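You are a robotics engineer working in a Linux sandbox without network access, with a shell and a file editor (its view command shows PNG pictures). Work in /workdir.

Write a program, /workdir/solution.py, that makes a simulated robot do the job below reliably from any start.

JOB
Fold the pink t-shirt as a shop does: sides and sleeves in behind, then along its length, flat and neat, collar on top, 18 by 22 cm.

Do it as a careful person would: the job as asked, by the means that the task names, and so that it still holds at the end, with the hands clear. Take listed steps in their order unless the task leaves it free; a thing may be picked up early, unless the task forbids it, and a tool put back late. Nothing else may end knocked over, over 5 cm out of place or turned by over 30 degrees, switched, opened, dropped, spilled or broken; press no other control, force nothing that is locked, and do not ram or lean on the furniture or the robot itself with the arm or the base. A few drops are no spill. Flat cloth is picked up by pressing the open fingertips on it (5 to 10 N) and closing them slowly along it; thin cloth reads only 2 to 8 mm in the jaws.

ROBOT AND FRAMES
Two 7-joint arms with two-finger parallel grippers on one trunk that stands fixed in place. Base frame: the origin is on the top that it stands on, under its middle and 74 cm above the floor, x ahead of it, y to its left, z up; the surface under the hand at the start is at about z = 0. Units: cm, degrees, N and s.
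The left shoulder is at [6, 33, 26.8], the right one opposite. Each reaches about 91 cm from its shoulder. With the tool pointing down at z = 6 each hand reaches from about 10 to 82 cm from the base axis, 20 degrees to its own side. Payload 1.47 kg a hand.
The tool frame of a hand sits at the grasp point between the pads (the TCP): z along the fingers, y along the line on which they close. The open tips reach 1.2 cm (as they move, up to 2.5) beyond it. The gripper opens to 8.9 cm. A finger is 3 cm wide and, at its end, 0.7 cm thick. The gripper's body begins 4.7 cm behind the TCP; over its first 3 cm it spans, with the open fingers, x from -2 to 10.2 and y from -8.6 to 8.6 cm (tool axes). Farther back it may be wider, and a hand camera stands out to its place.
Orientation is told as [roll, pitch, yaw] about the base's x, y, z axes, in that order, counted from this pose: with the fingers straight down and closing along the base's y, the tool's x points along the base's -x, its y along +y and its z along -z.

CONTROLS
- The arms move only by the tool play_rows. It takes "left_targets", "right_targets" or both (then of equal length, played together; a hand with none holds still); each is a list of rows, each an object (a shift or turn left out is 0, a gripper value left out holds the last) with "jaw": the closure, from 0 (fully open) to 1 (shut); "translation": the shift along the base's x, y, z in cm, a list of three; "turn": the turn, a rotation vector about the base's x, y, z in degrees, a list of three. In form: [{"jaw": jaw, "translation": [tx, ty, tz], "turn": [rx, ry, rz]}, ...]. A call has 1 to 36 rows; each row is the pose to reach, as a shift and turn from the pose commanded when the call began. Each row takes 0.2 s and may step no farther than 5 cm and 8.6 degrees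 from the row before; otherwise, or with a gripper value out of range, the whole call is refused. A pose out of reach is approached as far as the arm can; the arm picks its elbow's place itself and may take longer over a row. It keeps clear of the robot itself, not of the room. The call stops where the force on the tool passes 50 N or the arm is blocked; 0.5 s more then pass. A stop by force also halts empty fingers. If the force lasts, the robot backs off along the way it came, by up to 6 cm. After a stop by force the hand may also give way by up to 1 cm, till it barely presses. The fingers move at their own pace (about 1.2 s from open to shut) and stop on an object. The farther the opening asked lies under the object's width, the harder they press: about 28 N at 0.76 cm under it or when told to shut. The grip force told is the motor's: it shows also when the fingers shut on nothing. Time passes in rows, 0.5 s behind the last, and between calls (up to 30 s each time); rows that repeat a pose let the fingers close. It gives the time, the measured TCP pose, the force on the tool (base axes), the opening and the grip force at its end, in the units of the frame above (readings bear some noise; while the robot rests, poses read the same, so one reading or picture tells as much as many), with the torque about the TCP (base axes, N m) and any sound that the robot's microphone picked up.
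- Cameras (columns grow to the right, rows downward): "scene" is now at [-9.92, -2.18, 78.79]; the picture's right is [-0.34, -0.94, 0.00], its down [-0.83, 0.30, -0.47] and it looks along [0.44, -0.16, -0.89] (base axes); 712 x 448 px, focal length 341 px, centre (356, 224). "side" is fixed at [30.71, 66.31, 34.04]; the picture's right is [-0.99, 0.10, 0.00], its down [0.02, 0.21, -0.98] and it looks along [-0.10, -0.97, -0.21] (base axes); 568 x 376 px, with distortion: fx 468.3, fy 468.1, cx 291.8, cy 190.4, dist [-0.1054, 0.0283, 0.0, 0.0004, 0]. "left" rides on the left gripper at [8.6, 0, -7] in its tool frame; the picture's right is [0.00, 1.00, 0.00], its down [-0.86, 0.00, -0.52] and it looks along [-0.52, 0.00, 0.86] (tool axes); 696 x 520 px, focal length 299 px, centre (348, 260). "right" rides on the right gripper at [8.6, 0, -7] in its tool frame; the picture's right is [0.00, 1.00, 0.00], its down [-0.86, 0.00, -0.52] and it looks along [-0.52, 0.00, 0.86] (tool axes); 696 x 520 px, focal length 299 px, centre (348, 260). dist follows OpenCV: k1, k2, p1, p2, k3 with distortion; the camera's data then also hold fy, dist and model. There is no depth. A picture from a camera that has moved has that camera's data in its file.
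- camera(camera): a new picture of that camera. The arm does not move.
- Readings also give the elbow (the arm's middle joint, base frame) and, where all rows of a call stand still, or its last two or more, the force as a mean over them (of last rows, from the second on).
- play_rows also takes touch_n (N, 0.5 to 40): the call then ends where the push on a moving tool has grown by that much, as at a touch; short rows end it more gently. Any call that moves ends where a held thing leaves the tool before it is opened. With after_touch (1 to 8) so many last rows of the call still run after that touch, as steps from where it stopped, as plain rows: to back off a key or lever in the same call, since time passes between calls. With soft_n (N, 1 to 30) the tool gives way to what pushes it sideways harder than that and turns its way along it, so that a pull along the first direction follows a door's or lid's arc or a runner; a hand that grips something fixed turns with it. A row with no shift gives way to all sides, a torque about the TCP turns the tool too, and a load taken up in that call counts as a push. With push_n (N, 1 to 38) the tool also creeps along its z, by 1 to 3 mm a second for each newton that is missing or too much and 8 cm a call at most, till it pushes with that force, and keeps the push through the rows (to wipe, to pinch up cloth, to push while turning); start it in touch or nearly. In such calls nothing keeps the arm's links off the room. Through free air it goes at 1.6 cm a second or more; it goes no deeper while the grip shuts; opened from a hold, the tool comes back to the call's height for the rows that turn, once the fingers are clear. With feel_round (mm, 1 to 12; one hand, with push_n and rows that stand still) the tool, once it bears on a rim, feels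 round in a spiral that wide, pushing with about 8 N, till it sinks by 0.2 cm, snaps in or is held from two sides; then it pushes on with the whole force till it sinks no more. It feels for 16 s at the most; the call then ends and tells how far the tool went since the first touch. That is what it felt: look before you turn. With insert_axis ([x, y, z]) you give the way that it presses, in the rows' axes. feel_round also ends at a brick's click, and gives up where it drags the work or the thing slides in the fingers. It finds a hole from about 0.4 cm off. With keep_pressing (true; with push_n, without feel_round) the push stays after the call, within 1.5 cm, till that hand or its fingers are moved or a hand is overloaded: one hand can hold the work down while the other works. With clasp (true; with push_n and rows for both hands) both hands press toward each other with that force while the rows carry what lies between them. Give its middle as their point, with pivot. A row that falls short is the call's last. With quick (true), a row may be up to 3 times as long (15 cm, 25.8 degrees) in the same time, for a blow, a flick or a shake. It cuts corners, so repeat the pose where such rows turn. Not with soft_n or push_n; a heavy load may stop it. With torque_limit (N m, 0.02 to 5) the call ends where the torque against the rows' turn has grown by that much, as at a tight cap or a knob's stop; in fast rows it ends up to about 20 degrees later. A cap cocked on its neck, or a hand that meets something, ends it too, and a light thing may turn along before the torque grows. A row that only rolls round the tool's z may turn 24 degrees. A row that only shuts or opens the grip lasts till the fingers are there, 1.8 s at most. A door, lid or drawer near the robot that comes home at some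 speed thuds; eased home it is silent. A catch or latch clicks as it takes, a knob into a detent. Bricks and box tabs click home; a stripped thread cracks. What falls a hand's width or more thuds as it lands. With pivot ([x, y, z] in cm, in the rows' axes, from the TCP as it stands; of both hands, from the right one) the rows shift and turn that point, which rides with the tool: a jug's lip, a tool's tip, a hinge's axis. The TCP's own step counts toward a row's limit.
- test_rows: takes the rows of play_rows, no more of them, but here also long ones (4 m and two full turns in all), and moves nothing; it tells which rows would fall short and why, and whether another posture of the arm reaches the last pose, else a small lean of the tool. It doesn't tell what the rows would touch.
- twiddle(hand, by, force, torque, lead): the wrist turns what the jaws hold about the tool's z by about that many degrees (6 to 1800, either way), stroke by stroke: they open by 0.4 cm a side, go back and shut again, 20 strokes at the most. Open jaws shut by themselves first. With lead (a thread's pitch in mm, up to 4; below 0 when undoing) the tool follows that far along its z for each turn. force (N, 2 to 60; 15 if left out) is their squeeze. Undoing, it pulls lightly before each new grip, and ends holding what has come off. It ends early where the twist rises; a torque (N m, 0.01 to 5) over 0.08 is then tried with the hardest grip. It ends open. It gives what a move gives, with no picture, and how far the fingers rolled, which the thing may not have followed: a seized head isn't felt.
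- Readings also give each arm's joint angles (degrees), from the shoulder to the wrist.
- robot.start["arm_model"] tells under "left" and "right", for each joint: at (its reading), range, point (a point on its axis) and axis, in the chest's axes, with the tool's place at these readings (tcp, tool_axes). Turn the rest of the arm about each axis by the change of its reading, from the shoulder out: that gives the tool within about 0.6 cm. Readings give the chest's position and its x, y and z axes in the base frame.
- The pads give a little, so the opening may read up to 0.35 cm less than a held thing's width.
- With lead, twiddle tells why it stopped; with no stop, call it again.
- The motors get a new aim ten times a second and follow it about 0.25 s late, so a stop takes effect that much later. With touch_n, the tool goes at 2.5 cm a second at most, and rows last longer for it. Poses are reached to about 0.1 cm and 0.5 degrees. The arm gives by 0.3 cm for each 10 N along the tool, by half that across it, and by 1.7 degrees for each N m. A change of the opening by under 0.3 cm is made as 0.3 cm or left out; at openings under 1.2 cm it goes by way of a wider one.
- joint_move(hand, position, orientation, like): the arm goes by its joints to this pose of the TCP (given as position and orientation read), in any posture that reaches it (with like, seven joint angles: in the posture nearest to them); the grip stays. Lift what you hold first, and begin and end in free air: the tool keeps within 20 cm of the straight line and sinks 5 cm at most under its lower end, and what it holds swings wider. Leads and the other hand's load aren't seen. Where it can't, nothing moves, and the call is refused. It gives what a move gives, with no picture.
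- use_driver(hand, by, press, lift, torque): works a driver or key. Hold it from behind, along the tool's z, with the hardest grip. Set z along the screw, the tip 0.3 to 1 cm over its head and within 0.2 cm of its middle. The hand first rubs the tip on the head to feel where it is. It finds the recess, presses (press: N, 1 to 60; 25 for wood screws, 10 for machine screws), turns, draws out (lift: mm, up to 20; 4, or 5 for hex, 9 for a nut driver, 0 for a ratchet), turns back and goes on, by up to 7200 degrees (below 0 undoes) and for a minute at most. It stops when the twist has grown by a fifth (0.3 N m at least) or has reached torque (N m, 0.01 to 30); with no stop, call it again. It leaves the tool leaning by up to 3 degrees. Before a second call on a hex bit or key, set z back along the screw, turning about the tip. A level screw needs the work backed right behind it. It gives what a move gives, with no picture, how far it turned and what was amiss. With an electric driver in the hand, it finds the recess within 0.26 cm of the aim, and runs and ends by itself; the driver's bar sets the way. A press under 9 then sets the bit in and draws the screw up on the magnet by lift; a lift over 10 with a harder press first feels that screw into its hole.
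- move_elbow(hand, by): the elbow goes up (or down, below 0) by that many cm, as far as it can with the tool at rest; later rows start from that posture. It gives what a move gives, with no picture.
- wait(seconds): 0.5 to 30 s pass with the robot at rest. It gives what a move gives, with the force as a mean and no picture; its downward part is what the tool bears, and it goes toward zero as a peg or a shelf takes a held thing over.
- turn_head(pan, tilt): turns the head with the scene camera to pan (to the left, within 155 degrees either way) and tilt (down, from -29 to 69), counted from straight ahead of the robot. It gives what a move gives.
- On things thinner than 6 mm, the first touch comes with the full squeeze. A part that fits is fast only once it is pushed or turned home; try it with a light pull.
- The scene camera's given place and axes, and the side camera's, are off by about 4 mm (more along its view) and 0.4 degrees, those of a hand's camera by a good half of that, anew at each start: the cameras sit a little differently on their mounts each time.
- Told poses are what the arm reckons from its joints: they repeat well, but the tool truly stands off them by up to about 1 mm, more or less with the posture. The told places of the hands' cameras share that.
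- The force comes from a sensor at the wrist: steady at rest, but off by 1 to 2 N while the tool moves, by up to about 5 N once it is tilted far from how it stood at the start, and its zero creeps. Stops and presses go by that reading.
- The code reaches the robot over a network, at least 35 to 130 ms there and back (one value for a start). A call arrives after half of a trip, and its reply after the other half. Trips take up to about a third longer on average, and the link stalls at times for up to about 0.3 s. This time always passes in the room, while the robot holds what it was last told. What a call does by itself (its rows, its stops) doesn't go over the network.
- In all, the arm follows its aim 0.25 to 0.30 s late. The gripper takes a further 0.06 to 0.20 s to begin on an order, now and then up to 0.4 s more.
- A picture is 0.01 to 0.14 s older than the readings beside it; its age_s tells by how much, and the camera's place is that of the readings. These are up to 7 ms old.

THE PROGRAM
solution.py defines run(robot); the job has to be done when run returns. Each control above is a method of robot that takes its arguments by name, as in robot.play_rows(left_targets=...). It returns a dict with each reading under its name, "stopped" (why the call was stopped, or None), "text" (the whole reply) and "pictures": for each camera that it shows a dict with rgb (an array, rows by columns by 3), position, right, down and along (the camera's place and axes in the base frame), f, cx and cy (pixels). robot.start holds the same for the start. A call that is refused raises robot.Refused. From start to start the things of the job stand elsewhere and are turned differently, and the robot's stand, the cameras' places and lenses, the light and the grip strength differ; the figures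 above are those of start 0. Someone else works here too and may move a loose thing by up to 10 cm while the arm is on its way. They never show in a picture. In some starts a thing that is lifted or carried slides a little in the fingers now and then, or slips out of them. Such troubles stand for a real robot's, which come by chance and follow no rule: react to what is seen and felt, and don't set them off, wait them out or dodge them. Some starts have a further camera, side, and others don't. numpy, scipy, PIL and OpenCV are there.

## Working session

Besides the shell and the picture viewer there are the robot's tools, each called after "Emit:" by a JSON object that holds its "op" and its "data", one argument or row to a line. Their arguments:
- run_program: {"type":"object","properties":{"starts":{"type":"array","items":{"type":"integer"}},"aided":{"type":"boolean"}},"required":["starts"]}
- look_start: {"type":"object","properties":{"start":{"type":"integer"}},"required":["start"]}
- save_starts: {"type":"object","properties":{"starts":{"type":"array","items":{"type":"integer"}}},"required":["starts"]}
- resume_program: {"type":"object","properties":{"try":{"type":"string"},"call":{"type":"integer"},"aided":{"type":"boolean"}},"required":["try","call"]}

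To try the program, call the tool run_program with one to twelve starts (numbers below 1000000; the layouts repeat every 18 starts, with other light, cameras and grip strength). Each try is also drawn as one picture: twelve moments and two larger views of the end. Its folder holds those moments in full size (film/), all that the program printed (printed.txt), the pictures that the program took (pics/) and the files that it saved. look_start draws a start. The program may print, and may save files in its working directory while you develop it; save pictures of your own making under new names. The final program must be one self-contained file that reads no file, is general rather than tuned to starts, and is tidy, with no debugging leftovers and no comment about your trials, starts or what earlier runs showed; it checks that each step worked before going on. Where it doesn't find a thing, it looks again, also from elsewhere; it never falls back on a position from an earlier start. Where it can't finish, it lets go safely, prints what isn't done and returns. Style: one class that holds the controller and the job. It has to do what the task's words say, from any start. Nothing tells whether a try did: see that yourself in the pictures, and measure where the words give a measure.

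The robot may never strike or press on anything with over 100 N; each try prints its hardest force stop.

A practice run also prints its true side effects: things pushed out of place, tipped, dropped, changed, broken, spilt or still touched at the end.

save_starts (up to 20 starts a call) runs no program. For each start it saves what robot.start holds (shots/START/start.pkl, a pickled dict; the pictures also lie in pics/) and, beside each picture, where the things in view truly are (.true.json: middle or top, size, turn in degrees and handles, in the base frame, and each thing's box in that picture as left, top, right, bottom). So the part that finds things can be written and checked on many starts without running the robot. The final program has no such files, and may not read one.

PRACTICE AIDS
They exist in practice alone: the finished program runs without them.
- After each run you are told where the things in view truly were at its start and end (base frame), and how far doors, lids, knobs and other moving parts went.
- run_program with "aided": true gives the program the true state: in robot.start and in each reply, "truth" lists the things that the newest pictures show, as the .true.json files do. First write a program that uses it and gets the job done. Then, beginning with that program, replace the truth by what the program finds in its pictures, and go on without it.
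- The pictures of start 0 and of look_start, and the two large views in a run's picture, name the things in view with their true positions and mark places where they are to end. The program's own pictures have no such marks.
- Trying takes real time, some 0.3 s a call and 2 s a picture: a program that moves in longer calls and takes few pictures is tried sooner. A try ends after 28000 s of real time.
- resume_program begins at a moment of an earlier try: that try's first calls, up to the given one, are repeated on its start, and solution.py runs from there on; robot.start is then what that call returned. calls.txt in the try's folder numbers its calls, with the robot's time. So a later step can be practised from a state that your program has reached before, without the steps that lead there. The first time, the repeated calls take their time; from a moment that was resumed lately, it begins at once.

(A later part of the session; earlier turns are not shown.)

View /workdir/m0.png

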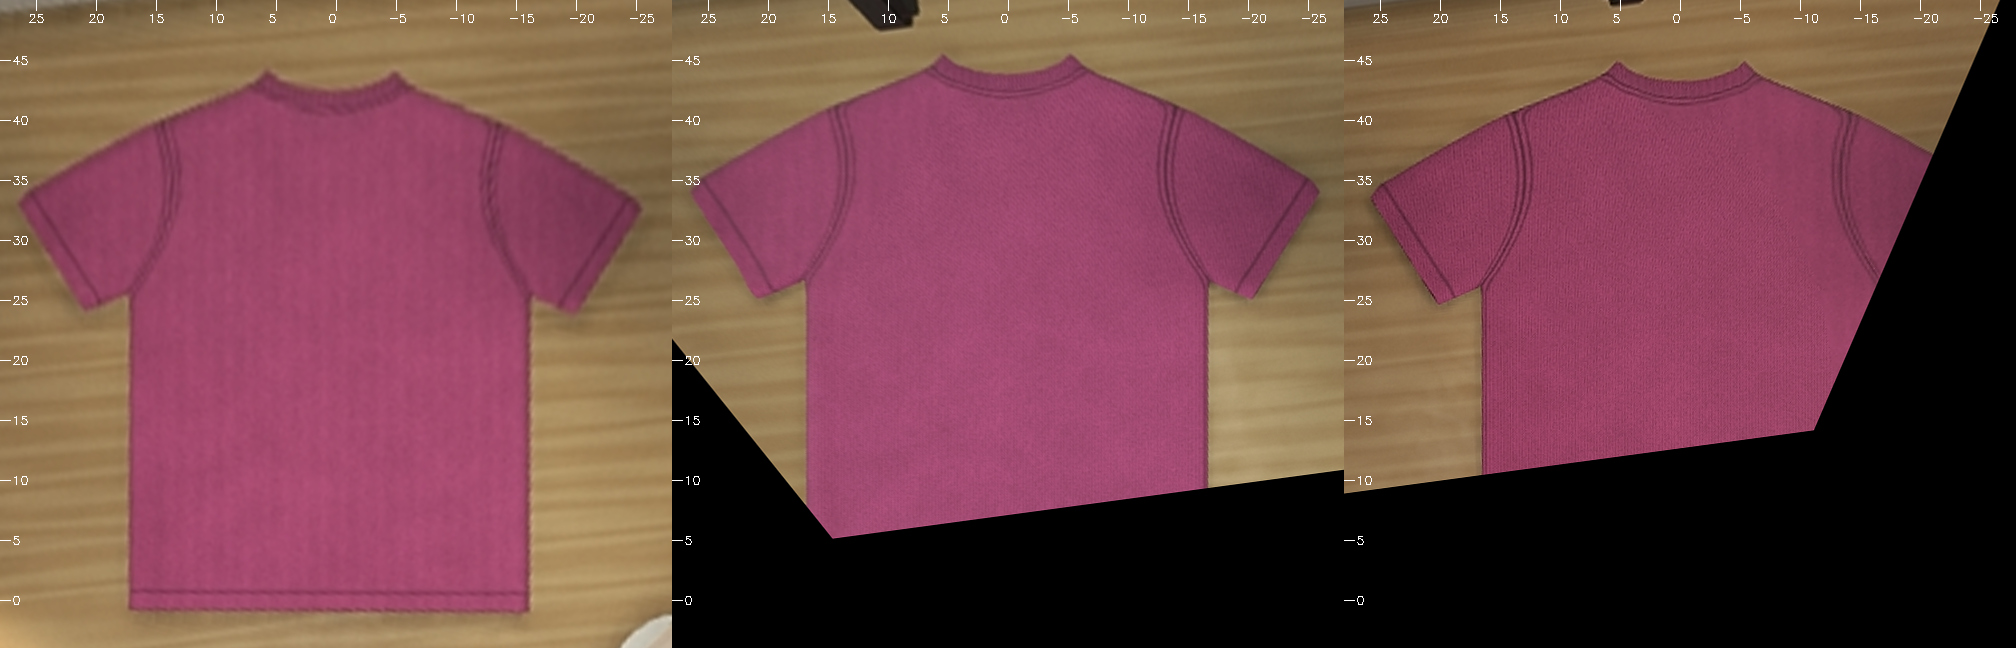

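View /workdir/m1.png

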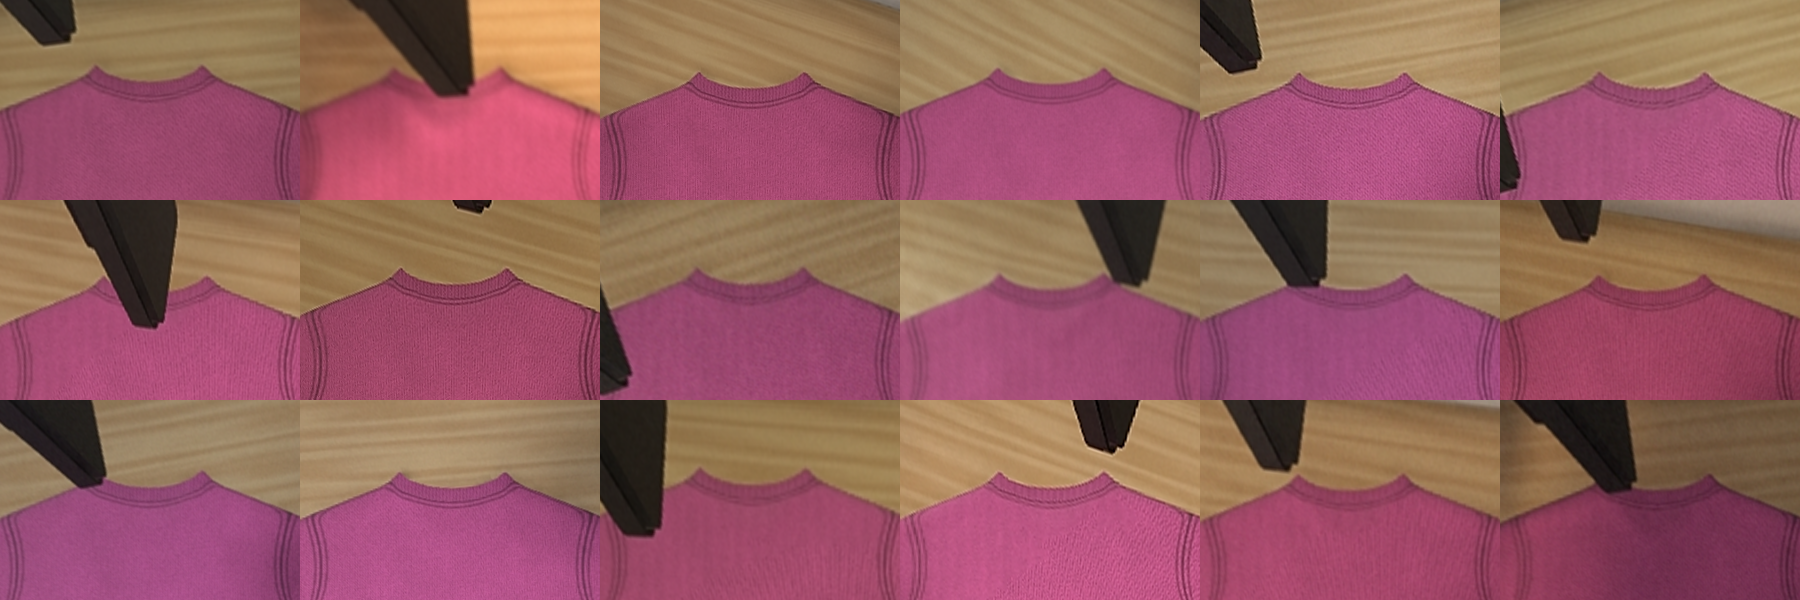

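Emit:
{"op": "look_start", "data": {
  "start": 3
}}

```text
clock: 0.0
left_position: [39.31, 36.33, 31.25]
left_orientation: [0.1, 0.0, 0.2]
left_ft_force: [0.0, 0.0, 0.0]
left_ft_torque: [0.0, 0.0, 0.0]
left_finger_gap: 8.88
left_grasp_force: 0.1
left_joint angles: [-39.7, -32.2, 26.0, 129.2, 13.6, 80.6, 160.7]
left_elbow: [-1.52, 23.8, 54.11]
right_position: [46.24, -2.22, 32.78]
right_orientation: [0.0, -0.1, 0.0]
right_ft_force: [0.0, 0.0, 0.0]
right_ft_torque: [0.0, 0.0, 0.0]
right_finger_gap: 8.88
right_grasp_force: 0.0
right_joint angles: [26.7, 5.5, 11.4, 94.2, -1.2, 80.4, -141.7]
right_elbow: [12.6, -28.5, 55.49]
chest position: [0.01, 0.0, 26.82]
chest axes: [[1.0, 0.0, 0.0], [0.0, 1.0, 0.0], [0.0, 0.0, 1.0]]
head pan, tilt: [21.3, 66.7]
pictures: runs/002_start3/pics/000_scene.png, runs/002_start3/pics/000_right.png, runs/002_start3/pics/000_left.png, runs/002_start3/pics/000_side.png
```

```bash
cd /workdir; cat > dev/lib0.py <<'E'
import numpy as np, cv2, time
from scipy.spatial.transform import Rotation as Rot
HANDS=('left','right')
class Base:
    def __init__(s,robot):
        s.r=robot; s.st=robot.start; s.t0=time.time()
    def pos(s,h): return np.array(s.st[h+'_position'],float)
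    def rot(s,h): return Rot.from_euler('xyz',s.st[h+'_orientation'],degrees=True)
    def rep(s,tag):
        st=s.st
        print(f"[{tag}] t={st['clock']} stop={st['stopped']}")
        for h in HANDS:
            print('   ',h,st[h+'_position'],st[h+'_orientation'],'F',st[h+'_ft_force'],'gap',st[h+'_finger_gap'],'g',st[h+'_grasp_force'],'q',st[h+'_joint angles'])
    def play(s,rows,tag='',**kw):
        s.st=s.r.play_rows(**{h+'_targets':v for h,v in rows.items()},**kw)
        s.rep(tag); return s.st
    def rows(s,paths,jaw=None):
        out={}
        for h,path in paths.items():
            p0,r0=s.pos(h),s.rot(h); out[h]=[]
            for w in path:
                row={'translation':[float(x) for x in w[0]-p0],'turn':[float(x) for x in (w[1]*r0.inv()).as_rotvec(degrees=True)]}
                if len(w)>2: row['jaw']=float(w[2])
                elif jaw is not None: row['jaw']=jaw
                out[h].append(row)
        return out
    def line(s,goals,step=4.0,n=None):
        k=max(max(np.linalg.norm(np.array(g[0])-s.pos(h))/step,np.degrees((g[1]*s.rot(h).inv()).magnitude())/8) for h,g in goals.items())
        k=n or max(1,int(np.ceil(k)))
        return {h:[(s.pos(h)+(np.array(g[0])-s.pos(h))*(i/k),Rot.from_rotvec((g[1]*s.rot(h).inv()).as_rotvec()*i/k)*s.rot(h)) for i in range(1,k+1)] for h,g in goals.items()}
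    def go(s,goals,step=4.0,jaw=None,tag='go',**kw):
        return s.play(s.rows(s.line(goals,step),jaw),tag,**kw)
    def shot(s,*cams):
        for c in cams:
            r=s.r.camera(camera=c)
            if 'truth' in r: print('   truth',r['truth'])
        return r
def yaw(a): return Rot.from_euler('z',a,degrees=True)
E
cat > dev/e1.py <<'E'
def run(robot):
    b=Base(robot)
    t=robot.start['truth']; print(t)
    t=t[0] if isinstance(t,list) else t['things'][0]
    oc=np.array(t['own_corners'])[:,:2]; h=(oc[0]+oc[1])/2; n=np.array(t['neck'][:2])
    a=(n-h)/np.linalg.norm(n-h); l=np.array([-a[1],a[0]]); ang=np.degrees(np.arctan2(a[1],a[0]))
    def W(u,v,z): return np.r_[h+u*a+v*l,z]
    R=yaw(ang)
    b.go({'left':(W(3,14.2,20),R),'right':(W(25,-10,30),R)})
    b.go({'right':(W(31.5,20.5,20),R)})
    b.go({'left':(W(3,14.2,5),R),'right':(W(31.5,20.5,5),R)},jaw=0.55)
    b.shot('scene','side')
    r=b.go({'left':(W(3,14.2,0),R)},step=0.5,touch_n=3,tag='touch'); print(r['text'])
    b.go({'right':(W(31.5,20.5,0),R)},step=0.5,touch_n=3,tag='touch')
    r=b.play({k:[{'jaw':0.55}]*4 for k in HANDS},'press',push_n=7); print(r['text'],list(r['pictures']))
    b.shot('left','right','side')
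    r=b.play({k:[{'jaw':float(j)} for j in np.linspace(0.58,1,12)]+[{'jaw':1}]*2 for k in HANDS},'close',push_n=7); print(r['text'])
    b.shot('left','right','side')
    b.go({k:(b.pos(k)+[0,0,4],R) for k in HANDS},step=1,tag='lift')
    b.shot('left','right','side','scene')
    print(time.time()-b.t0)
E
cat dev/lib0.py dev/e1.py > solution.py
```

```text
(no output)
```

Emit:
{"op": "run_program", "data": {
  "starts": [0],
  "aided": true
}}

```text
start 0: the program ran to its end; ended at 24 s after 20 calls; force stops 0; side effects: ts tee is still touched; picture: runs/003_start0/film.png
truly, at the start (base frame, cm): pink t-shirt middle [39.4, -8.0, 0.2], its own corners (two of the hem, then the upper outer ends) [[14.2, -21.4, 0.2], [18.7, 11.6, 0.2], [54.2, 15.5, 0.3], [47.4, -34.5, 0.3]], the middle of its top edge [59.5, -10.7, 0.2], 100% lying open
truly, at the end (base frame, cm): pink t-shirt middle [39.4, -5.7, 0.8], its own corners (two of the hem, then the upper outer ends) [[14.2, -18.8, 0.2], [18.8, 10.2, 3.1], [53.0, 13.2, 1.3], [47.5, -32.0, 0.2]], the middle of its top edge [59.5, -8.1, 0.2], 99% lying open
 pan, tilt: [-19.8, 62.3]
   truth [{'name': 'pink t-shirt', 'centre': [39.9, -6.4, 0.3], 'corners': [[19.0, 10.2, 0.2], [14.9, -19.9, 0.2], [48.3, -32.7, 0.2], [56.4, 11.4, 0.9]], 'top_z': 1.9, 'own_corners': [[14.9, -19.9, 0.2], [19.0, 10.2, 0.2], [53.5, 14.1, 0.6], [48.3, -32.7, 0.2]], 'lies_open': 1.0, 'neck': [59.9, -8.6, 0.2]}]
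   truth [{'name': 'pink t-shirt', 'centre': [39.9, -6.4, 0.3], 'corners': [[19.0, 10.2, 0.2], [14.9, -19.9, 0.2], [48.3, -32.7, 0.2], [56.4, 11.4, 0.9]], 'top_z': 1.9, 'own_corners': [[14.9, -19.9, 0.2], [19.0, 10.2, 0.2], [53.5, 14.1, 0.6], [48.3, -32.7, 0.2]], 'lies_open': 1.0, 'neck': [59.9, -8.6, 0.2]}]
   truth [{'name': 'pink t-shirt', 'centre': [39.9, -6.4, 0.3], 'corners': [[19.0, 10.2, 0.2], [14.9, -19.9, 0.2], [48.3, -32.7, 0.2], [56.4, 11.4, 0.9]], 'top_z': 1.9, 'own_corners': [[14.9, -19.9, 0.2], [19.0, 10.2, 0.2], [53.5, 14.1, 0.6], [48.3, -32.7, 0.2]], 'lies_open': 1.0, 'neck': [59.9, -8.6, 0.2]}]
[lift] t=24.1 stop=None
    left [21.29, 8.68, 6.36] [0.4, 0.3, -7.5] F [0.2, 0.1, 0.2] gap 0.4 g 17.2 q [57.5, -16.0, 0.3, 164.8, 0.0, 31.7, -129.7]
    right [50.43, 11.19, 6.24] [-0.6, 0.1, -7.9] F [0.0, -0.1, -0.5] gap 0.4 g 4.3 q [64.5, 44.5, -26.1, 84.9, 21.5, 56.2, -139.4]
   truth [{'name': 'pink t-shirt', 'centre': [39.4, -5.7, 0.8], 'corners': [[18.8, 10.2, 3.1], [14.2, -18.8, 0.2], [47.5, -32.0, 0.2], [56.9, 10.5, 2.1]], 'top_z': 5.3, 'own_corners': [[14.2, -18.8, 0.2], [18.8, 10.2, 3.1], [53.0, 13.2, 1.3], [47.5, -32.0, 0.2]], 'lies_open': 0.99, 'neck': [59.5, -8.1, 0.2]}]
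   truth [{'name': 'pink t-shirt', 'centre': [39.4, -5.7, 0.8], 'corners': [[18.8, 10.2, 3.1], [14.2, -18.8, 0.2], [47.5, -32.0, 0.2], [56.9, 10.5, 2.1]], 'top_z': 5.3, 'own_corners': [[14.2, -18.8, 0.2], [18.8, 10.2, 3.1], [53.0, 13.2, 1.3], [47.5, -32.0, 0.2]], 'lies_open': 0.99, 'neck': [59.5, -8.1, 0.2]}]
   truth [{'name': 'pink t-shirt', 'centre': [39.4, -5.7, 0.8], 'corners': [[18.8, 10.2, 3.1], [14.2, -18.8, 0.2], [47.5, -32.0, 0.2], [56.9, 10.5, 2.1]], 'top_z': 5.3, 'own_corners': [[14.2, -18.8, 0.2], [18.8, 10.2, 3.1], [53.0, 13.2, 1.3], [47.5, -32.0, 0.2]], 'lies_open': 0.99, 'neck': [59.5, -8.1, 0.2]}]
   truth [{'name': 'pink t-shirt', 'centre': [39.4, -5.7, 0.8], 'corners': [[18.8, 10.2, 3.1], [14.2, -18.8, 0.2], [47.5, -32.0, 0.2], [56.9, 10.5, 2.1]], 'top_z': 5.3, 'own_corners': [[14.2, -18.8, 0.2], [18.8, 10.2, 3.1], [53.0, 13.2, 1.3], [47.5, -32.0, 0.2]], 'lies_open': 0.99, 'neck': [59.5, -8.1, 0.2]}]
105.19489669799805
```

```bash
cd /workdir/runs/003_start0; ls . pics film; cat calls.txt; grep -v truth printed.txt | head -120
```

```text
.:
calls.txt
film
film.png
pics
printed.txt
solution.py

film:
00_0s.png
01_6s.png
02_6s.png
03_6s.png
04_6s.png
05_12s.png
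06_12s.png
07_22s.png
08_22s.png
09_24s.png
10_24s.png
11_24s.png

pics:
000_left.json
000_left.png
000_right.json
000_right.png
000_scene.json
000_scene.png
000_side.json
000_side.png
005_scene.json
005_scene.png
006_side.json
006_side.png
011_left.json
011_left.png
012_right.json
012_right.png
013_side.json
013_side.png
016_left.json
016_left.png
017_right.json
017_right.png
018_side.json
018_side.png
020_left.json
020_left.png
021_right.json
021_right.png
022_side.json
022_side.png
023_scene.json
023_scene.png
1 2.0 s play_rows
2 4.6 s play_rows
3 6.0 s play_rows
4 6.0 s camera
5 6.1 s camera
6 8.1 s play_rows
7 10.1 s play_rows
8 11.5 s play_rows
9 11.6 s camera
10 11.7 s camera
11 11.8 s camera
12 22.4 s play_rows
13 22.5 s camera
14 22.6 s camera
15 22.6 s camera
16 24.1 s play_rows
17 24.1 s camera
18 24.2 s camera
19 24.3 s camera
20 24.4 s camera
[{'name': 'pink t-shirt', 'centre': [39.4, -8.0, 0.2], 'corners': [[18.7, 11.6, 0.2], [14.2, -21.4, 0.2], [47.4, -34.5, 0.3], [54.2, 15.5, 0.3]], 'top_z': 0.8, 'own_corners': [[14.2, -21.4, 0.2], [18.7, 11.6, 0.2], [54.2, 15.5, 0.3], [47.4, -34.5, 0.3]], 'lies_open': 1.0, 'neck': [59.5, -10.7, 0.2]}]
[go] t=2.0 stop=None
    left [21.29, 8.83, 19.95] [0.2, 0.0, -7.6] F [0.4, 0.0, 0.3] gap 8.88 g 0.1 q [57.6, -35.8, 0.2, 153.4, 0.0, 62.6, -129.9]
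    right [39.91, -18.08, 29.93] [-0.1, 0.2, -7.7] F [0.0, 0.2, 0.2] gap 8.88 g 0.0 q [66.2, -26.4, -34.7, 125.5, -15.0, 77.4, -134.5]
[go] t=4.6 stop=None
    left [21.31, 8.85, 19.96] [0.1, 0.1, -7.6] F [0.0, 0.0, 0.2] gap 8.88 g 0.0 q [57.6, -35.8, 0.0, 153.3, 0.1, 62.6, -130.0]
    right [50.44, 11.12, 20.01] [0.0, -0.2, -7.7] F [0.0, 0.0, -0.2] gap 8.88 g 0.2 q [65.8, 35.6, -30.2, 76.7, 17.7, 72.3, -137.3]
[go] t=6.0 stop=None
    left [21.3, 8.78, 5.05] [-0.1, 0.1, -7.6] F [-0.1, 0.8, 0.2] gap 3.96 g 0.0 q [57.8, -13.3, -0.1, 165.8, 0.3, 27.6, -130.2]
    right [50.43, 11.23, 5.11] [0.0, 0.0, -7.6] F [0.1, 0.2, -0.1] gap 4.04 g 0.0 q [65.5, 45.6, -27.3, 85.8, 23.8, 54.4, -141.2]
[touch] t=8.1 stop=stopped in row 7 (left hand): the force on the tool changed by as much as was asked; the commanded pose now lies on the row's line, as far along as the tool got
    left [21.32, 8.64, 2.67] [-0.3, 0.0, -7.6] F [0.3, 0.4, 1.5] gap 3.96 g 0.0 q [57.8, -7.1, 0.0, 166.1, 0.5, 20.8, -130.2]
    right [50.4, 11.2, 5.07] [0.0, 0.0, -7.6] F [-0.4, 0.0, 0.0] gap 4.04 g 0.1 q [65.5, 45.6, -27.3, 86.0, 23.8, 54.3, -141.2]
clock: 8.1
left_position: [21.32, 8.64, 2.67]
left_orientation: [-0.3, 0.0, -7.6]
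left_ft_force: [0.3, 0.4, 1.5]
left_ft_torque: [-0.07, 0.0, 0.02]
left_finger_gap: 3.96
left_grasp_force: 0.0
left_joint angles: [57.8, -7.1, 0.0, 166.1, 0.5, 20.8, -130.2]
left_elbow: [6.79, 31.7, 56.48]
right_position: [50.4, 11.2, 5.07]
right_orientation: [0.0, 0.0, -7.6]
right_ft_force: [-0.4, 0.0, 0.0]
right_ft_torque: [0.0, -0.07, 0.0]
right_finger_gap: 4.04
right_grasp_force: 0.1
right_joint angles: [65.5, 45.6, -27.3, 86.0, 23.8, 54.3, -141.2]
right_elbow: [18.21, -12.0, 44.0]
left joints allow a turn about the tool's z of: [50.0, -330.0]
chest position: [-0.0, 0.0, 26.8]
chest axes: [[1.0, 0.0, 0.0], [0.0, 1.0, 0.0], [0.0, 0.0, 1.0]]
head pan, tilt: [-19.8, 62.3]
stopped in row 7 (left hand): the force on the tool changed by as much as was asked; the commanded pose now lies on the row's line, as far along as the tool got
[touch] t=10.1 stop=stopped in row 7 (right hand): the force on the tool changed by as much as was asked; the commanded pose now lies on the row's line, as far along as the tool got
    left [21.31, 8.65, 2.69] [-0.3, 0.0, -7.6] F [0.2, 0.4, 0.9] gap 3.96 g 0.0 q [57.8, -7.2, 0.0, 166.1, 0.5, 20.9, -130.2]
    right [50.46, 11.22, 2.8] [0.0, 0.0, -7.6] F [-0.2, 0.2, 1.1] gap 4.04 g 0.3 q [64.5, 47.6, -25.8, 86.0, 24.1, 51.9, -141.4]
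[press] t=11.5 stop=None
    left [21.37, 8.55, 2.57] [-0.4, 0.0, -7.6] F [-1.1, 1.1, 7.3] gap 4.0 g 1.3 q [57.9, -6.8, 0.0, 166.0, 0.6, 20.5, -130.3]
    right [50.47, 11.25, 2.75] [0.1, -0.1, -7.6] F [-0.2, -0.7, 6.2] gap 4.04 g 0.0 q [64.5, 47.6, -25.7, 86.2, 24.1, 51.5, -141.4]
clock: 11.5
left_position: [21.37, 8.55, 2.57]
left_orientation: [-0.4, 0.0, -7.6]
left_ft_force: [-1.1, 1.1, 7.3]
left_mean force: [-0.95, 1.01, 6.07]
left_ft_torque: [-0.05, 0.05, -0.01]
left_finger_gap: 4.0
left_grasp_force: 1.3
left_joint angles: [57.9, -6.8, 0.0, 166.0, 0.6, 20.5, -130.3]
left_elbow: [6.91, 31.52, 56.5]
right_position: [50.47, 11.25, 2.75]
right_orientation: [0.1, -0.1, -7.6]
right_ft_force: [-0.2, -0.7, 6.2]
right_mean force: [-0.31, -0.47, 5.04]
right_ft_torque: [-0.03, 0.0, 0.01]
right_finger_gap: 4.04
right_grasp_force: 0.0
right_joint angles: [64.5, 47.6, -25.7, 86.2, 24.1, 51.5, -141.4]
right_elbow: [18.71, -11.59, 43.01]
left joints allow a turn about the tool's z of: [50.0, -330.0]
right joints allow a turn about the tool's z of: [230.0, -70.0]
chest position: [-0.0, 0.0, 26.8]
chest axes: [[1.0, 0.0, 0.0002], [0.0, 1.0, 0.0], [-0.0002, 0.0, 1.0]]
head pan, tilt: [-19.8, 62.3] []
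[close] t=22.4 stop=None
    left [21.37, 8.49, 2.7] [-0.7, -0.1, -7.5] F [1.0, 0.0, 6.8] gap 0.44 g 17.3 q [58.0, -7.0, -0.1, 166.1, 1.1, 20.3, -130.7]
    right [50.52, 11.32, 2.81] [0.4, -0.1, -7.4] F [-0.4, 0.2, 7.1] gap 0.44 g 5.1 q [64.1, 47.5, -25.3, 86.1, 24.0, 51.5, -141.6]
clock: 22.4
left_position: [21.37, 8.49, 2.7]
left_orientation: [-0.7, -0.1, -7.5]
left_ft_force: [1.0, 0.0, 6.8]
left_mean force: [0.45, -0.24, 6.94]
left_ft_torque: [-0.03, 0.0, 0.02]
left_finger_gap: 0.44
left_grasp_force: 17.3
left_joint angles: [58.0, -7.0, -0.1, 166.1, 1.1, 20.3, -130.7]
left_elbow: [6.9, 31.6, 56.51]
right_position: [50.52, 11.32, 2.81]
right_orientation: [0.4, -0.1, -7.4]
right_ft_force: [-0.4, 0.2, 7.1]
right_mean force: [-0.3, 0.08, 7.0]
right_ft_torque: [0.0, -0.04, 0.02]
right_finger_gap: 0.44
right_grasp_force: 5.1
right_joint angles: [64.1, 47.5, -25.3, 86.1, 24.0, 51.5, -141.6]
right_elbow: [18.81, -11.61, 43.09]
left joints allow a turn about the tool's z of: [50.0, -330.0]
right joints allow a turn about the tool's z of: [230.0, -70.0]
chest position: [-0.0, 0.0, 26.8]
chest axes: [[1.0, 0.0, 0.0002], [0.0, 1.0, 0.0], [-0.0002, 0.0, 1.0]]
head pan, tilt: [-19.8, 62.3]
[lift] t=24.1 stop=None
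    left [21.29, 8.68, 6.36] [0.4, 0.3, -7.5] F [0.2, 0.1, 0.2] gap 0.4 g 17.2 q [57.5, -16.0, 0.3, 164.8, 0.0, 31.7, -129.7]
    right [50.43, 11.19, 6.24] [-0.6, 0.1, -7.9] F [0.0, -0.1, -0.5] gap 0.4 g 4.3 q [64.5, 44.5, -26.1, 84.9, 21.5, 56.2, -139.4]
105.19489669799805
```

View /workdir/runs/003_start0/film.png

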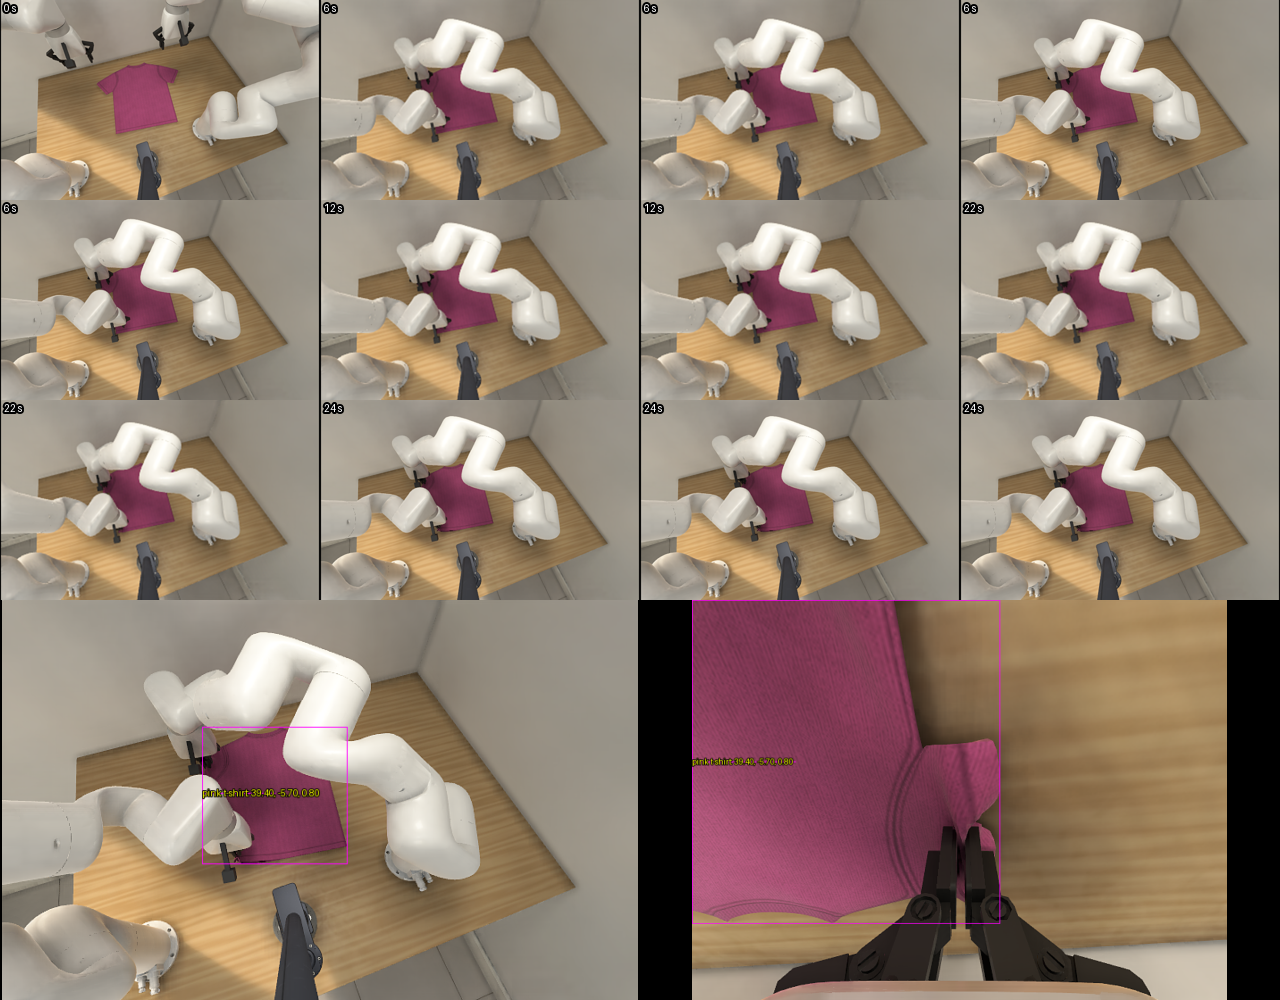

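```bash
cd /workdir; cat > dev/mont.py <<'E'
import sys,glob,cv2,numpy as np,os
# usage: mont.py rundir cols width name-patterns...
d=sys.argv[1]; cols=int(sys.argv[2]); w=int(sys.argv[3])
fs=[]
for p in sys.argv[4:]:
    fs+=sorted(glob.glob(f'{d}/pics/{p}.png')) or sorted(glob.glob(f'{d}/{p}.png'))
ims=[]
for f in fs:
    im=cv2.imread(f); im=cv2.resize(im,(w,int(w*im.shape[0]/im.shape[1])),interpolation=cv2.INTER_AREA if w<im.shape[1] else cv2.INTER_CUBIC)
    cv2.putText(im,os.path.basename(f)[:-4],(5,18),0,.6,(0,255,255),2); ims.append(im)
H=max(i.shape[0] for i in ims)
ims=[np.pad(i,((0,H-i.shape[0]),(0,0),(0,0))) for i in ims]
while len(ims)%cols: ims.append(np.zeros_like(ims[0]))
cv2.imwrite('/workdir/m0.png',np.vstack([np.hstack(ims[i:i+cols]) for i in range(0,len(ims),cols)]))
E
python3 dev/mont.py runs/003_start0 3 600 '01[1-8]*' '02[0-2]*'
```

```text
(no output)
```

View /workdir/m0.png

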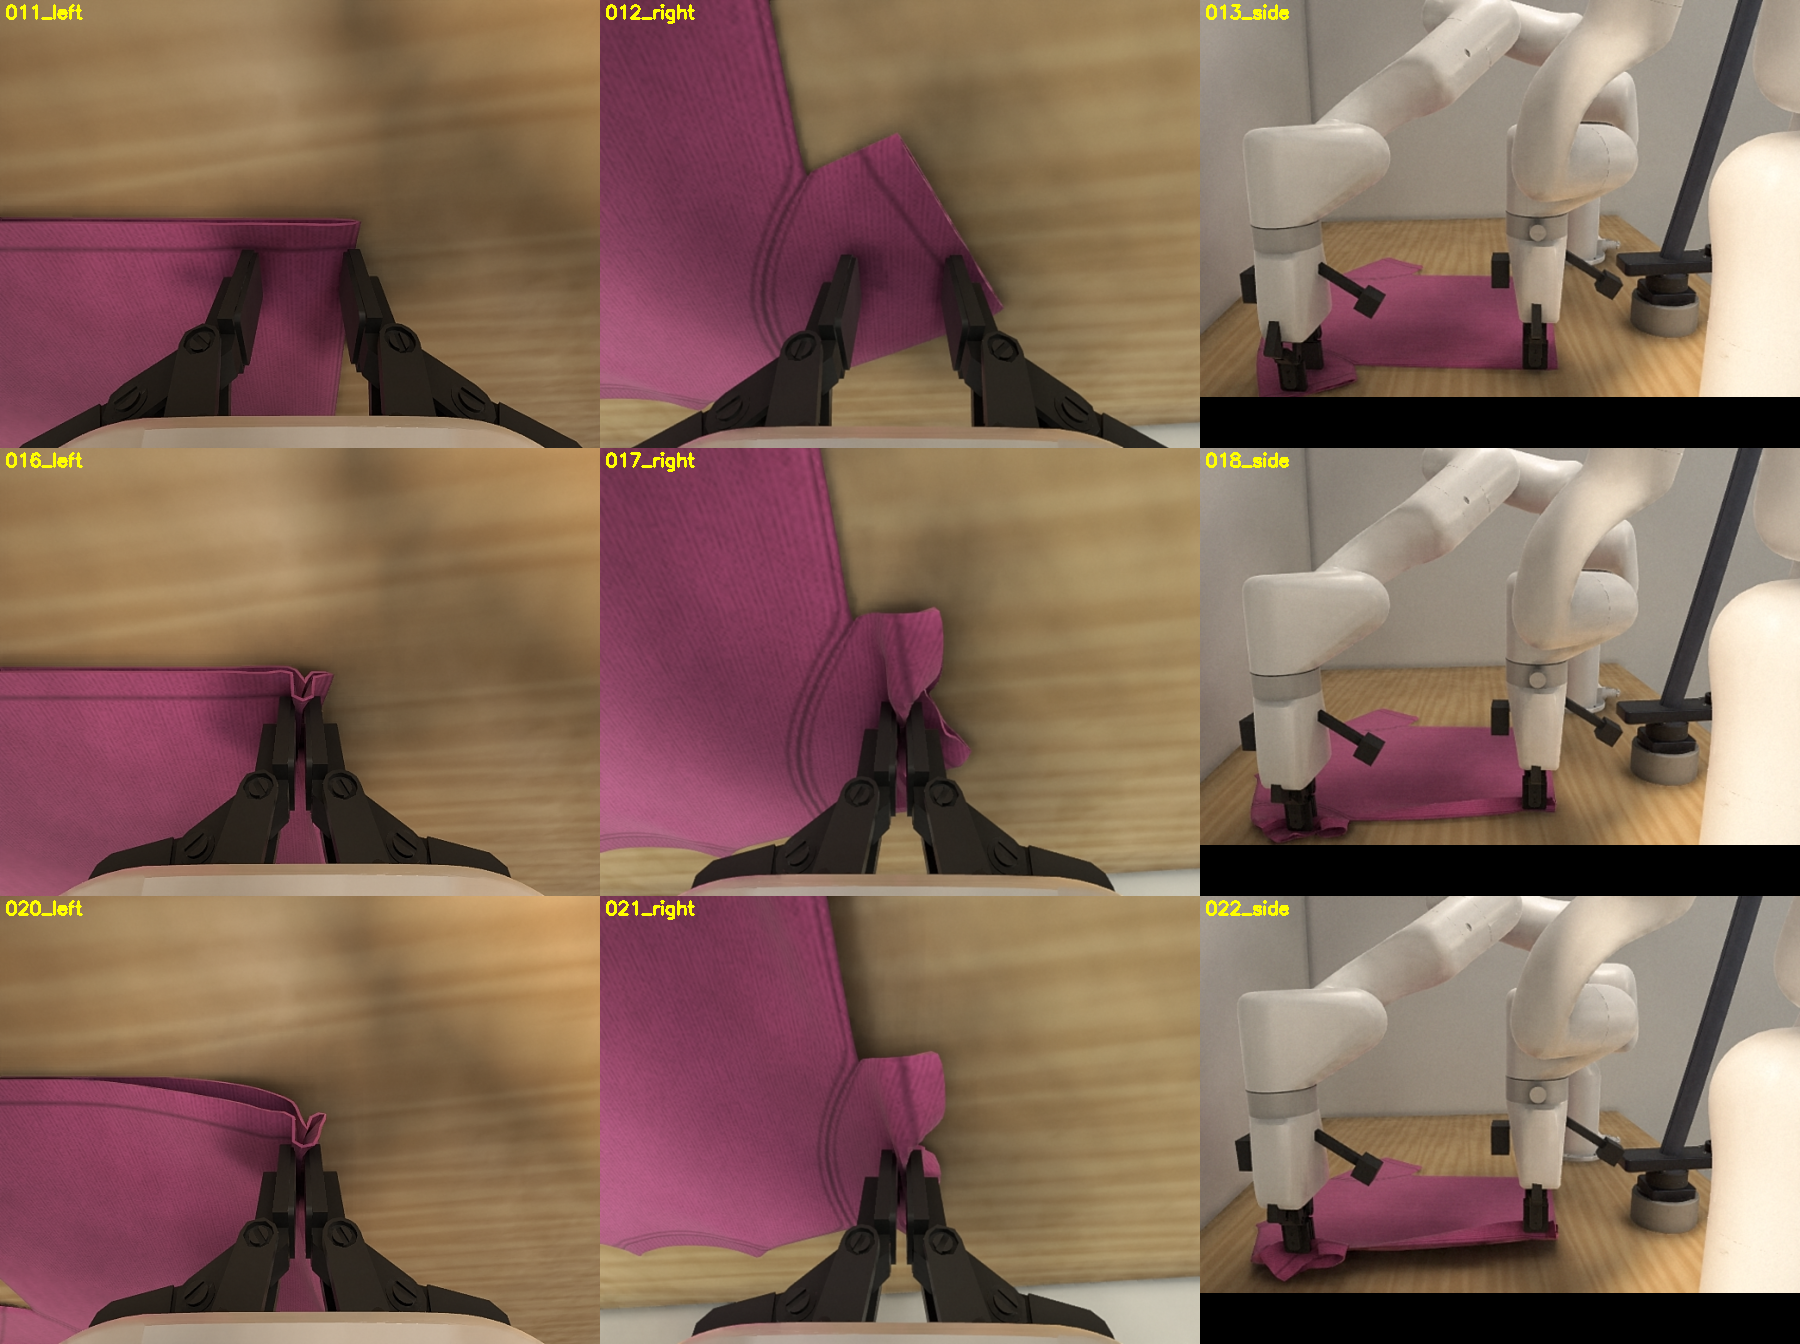

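```bash
cd /workdir; cat > dev/e2.py <<'E'
def run(robot):
    b=Base(robot)
    h=np.array([16.45,-4.9]); ang=-7.7; a=np.array([np.cos(np.radians(ang)),np.sin(np.radians(ang))]); l=np.array([-a[1],a[0]])
    def W(u,v,z): return np.r_[h+u*a+v*l,z]
    R=yaw(ang)
    def Rr(r): return R*Rot.from_euler('x',r,degrees=True)
    b.go({'left':(W(3,11.5,6.3),R),'right':(W(31.5,15,10.5),R)},step=1,tag='a')
    b.shot('left','right')
    b.go({'left':(W(3,9.5,5.5),R),'right':(W(31.5,8,10),R)},step=1,tag='a')
    b.shot('left','right')
    b.go({'left':(W(3,8,4.2),R),'right':(W(31.5,2.5,4.5),R)},step=1,tag='a')
    b.shot('left','right','side')
    b.play({k:[{'jaw':0.6}] for k in HANDS},'open')
    b.shot('left','right')
    b.go({'left':(W(3,6,9),R),'right':(W(31.5,0,9),R)},step=1,tag='a')
    b.shot('left','right','side')
    b.go({'left':(W(8,35,25),R),'right':(W(25,-5,35),R)},tag='a')
    b.shot('right')
    b.go({'right':(W(25,-35,30),R)},tag='a')
    b.shot('scene','side')
    print(time.time()-b.t0)
E
cat dev/lib0.py dev/e2.py > solution.py
```

```text
(no output)
```

Emit:
{"op": "resume_program", "data": {
  "try": "003_start0",
  "call": 16,
  "aided": true
}}

```text
start 0: the program ran to its end; ended at 40 s after 22 calls; force stops 0; side effects: none; picture: runs/004_start0/film.png
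truly, at the start (base frame, cm): pink t-shirt middle [39.4, -8.0, 0.2], its own corners (two of the hem, then the upper outer ends) [[14.2, -21.4, 0.2], [18.7, 11.6, 0.2], [54.2, 15.5, 0.3], [47.4, -34.5, 0.3]], the middle of its top edge [59.5, -10.7, 0.2], 100% lying open
truly, at the end (base frame, cm): pink t-shirt middle [39.0, -8.6, 0.5], its own corners (two of the hem, then the upper outer ends) [[14.2, -18.8, 0.2], [17.6, 0.6, 2.8], [51.1, -4.6, 2.2], [47.5, -32.0, 0.2]], the middle of its top edge [59.4, -8.1, 0.2], 79% lying open
1 q [63.5, 16.0, -34.5, 124.9, 13.4, 42.5, -152.0]
   truth [{'name': 'pink t-shirt', 'centre': [39.0, -8.6, 0.5], 'corners': [[17.7, 5.9, 0.2], [14.2, -18.8, 0.2], [47.5, -32.0, 0.2], [60.2, 0.1, 0.5]], 'top_z': 2.9, 'own_corners': [[14.2, -18.8, 0.2], [17.6, 0.6, 2.8], [51.1, -4.6, 2.2], [47.5, -32.0, 0.2]], 'lies_open': 0.79, 'neck': [59.4, -8.1, 0.2]}]
   truth [{'name': 'pink t-shirt', 'centre': [39.0, -8.6, 0.5], 'corners': [[17.7, 5.9, 0.2], [14.2, -18.8, 0.2], [47.5, -32.0, 0.2], [60.2, 0.1, 0.5]], 'top_z': 2.9, 'own_corners': [[14.2, -18.8, 0.2], [17.6, 0.6, 2.8], [51.1, -4.6, 2.2], [47.5, -32.0, 0.2]], 'lies_open': 0.79, 'neck': [59.4, -8.1, 0.2]}]
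   truth [{'name': 'pink t-shirt', 'centre': [39.0, -8.6, 0.5], 'corners': [[17.7, 5.9, 0.2], [14.2, -18.8, 0.2], [47.5, -32.0, 0.2], [60.2, 0.1, 0.5]], 'top_z': 2.9, 'own_corners': [[14.2, -18.8, 0.2], [17.6, 0.6, 2.8], [51.1, -4.6, 2.2], [47.5, -32.0, 0.2]], 'lies_open': 0.79, 'neck': [59.4, -8.1, 0.2]}]
[a] t=37.5 stop=None
    left [29.03, 28.69, 24.93] [0.1, 0.1, -7.8] F [-0.1, -0.3, -0.2] gap 3.52 g 0.1 q [39.3, -54.5, -20.8, 152.3, -17.1, 80.9, -158.1]
    right [40.56, -13.17, 35.02] [0.0, -0.1, -7.9] F [-0.3, 0.0, 0.0] gap 3.52 g 0.0 q [68.7, -18.9, -32.2, 112.7, -10.0, 83.4, -133.0]
   truth [{'name': 'pink t-shirt', 'centre': [39.0, -8.6, 0.5], 'corners': [[17.7, 5.9, 0.2], [14.2, -18.8, 0.2], [47.5, -32.0, 0.2], [60.2, 0.1, 0.5]], 'top_z': 2.9, 'own_corners': [[14.2, -18.8, 0.2], [17.6, 0.6, 2.8], [51.1, -4.6, 2.2], [47.5, -32.0, 0.2]], 'lies_open': 0.79, 'neck': [59.4, -8.1, 0.2]}]
[a] t=39.8 stop=None
    left [29.05, 28.67, 24.94] [0.2, 0.1, -7.8] F [-0.2, -0.1, -0.1] gap 3.52 g 0.0 q [39.3, -54.5, -20.7, 152.3, -17.1, 80.9, -158.0]
    right [36.56, -43.02, 29.98] [0.3, 0.2, -7.5] F [0.4, 0.2, 0.7] gap 3.52 g 0.1 q [49.5, -51.7, -45.4, 130.8, -33.6, 90.7, -155.6]
   truth [{'name': 'pink t-shirt', 'centre': [39.0, -8.6, 0.5], 'corners': [[17.7, 5.9, 0.2], [14.2, -18.8, 0.2], [47.5, -32.0, 0.2], [60.2, 0.1, 0.5]], 'top_z': 2.9, 'own_corners': [[14.2, -18.8, 0.2], [17.6, 0.6, 2.8], [51.1, -4.6, 2.2], [47.5, -32.0, 0.2]], 'lies_open': 0.79, 'neck': [59.4, -8.1, 0.2]}]
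   truth [{'name': 'pink t-shirt', 'centre': [39.0, -8.6, 0.5], 'corners': [[17.7, 5.9, 0.2], [14.2, -18.8, 0.2], [47.5, -32.0, 0.2], [60.2, 0.1, 0.5]], 'top_z': 2.9, 'own_corners': [[14.2, -18.8, 0.2], [17.6, 0.6, 2.8], [51.1, -4.6, 2.2], [47.5, -32.0, 0.2]], 'lies_open': 0.79, 'neck': [59.4, -8.1, 0.2]}]
100.08112859725952
```

```bash
ls /workdir/runs/*/pics | tail -40
```

```text
020_left.json
020_left.png
021_right.json
021_right.png
022_side.json
022_side.png
023_scene.json
023_scene.png

/workdir/runs/004_start0/pics:
022_left.json
022_left.png
023_right.json
023_right.png
026_left.json
026_left.png
027_right.json
027_right.png
029_left.json
029_left.png
030_right.json
030_right.png
031_side.json
031_side.png
033_left.json
033_left.png
034_right.json
034_right.png
037_left.json
037_left.png
038_right.json
038_right.png
039_side.json
039_side.png
041_right.json
041_right.png
044_scene.json
044_scene.png
045_side.json
045_side.png
```

```bash
cd /workdir; python3 dev/mont.py runs/004_start0 4 480 '0[23]*' '04*'
```

```text
(no output)
```

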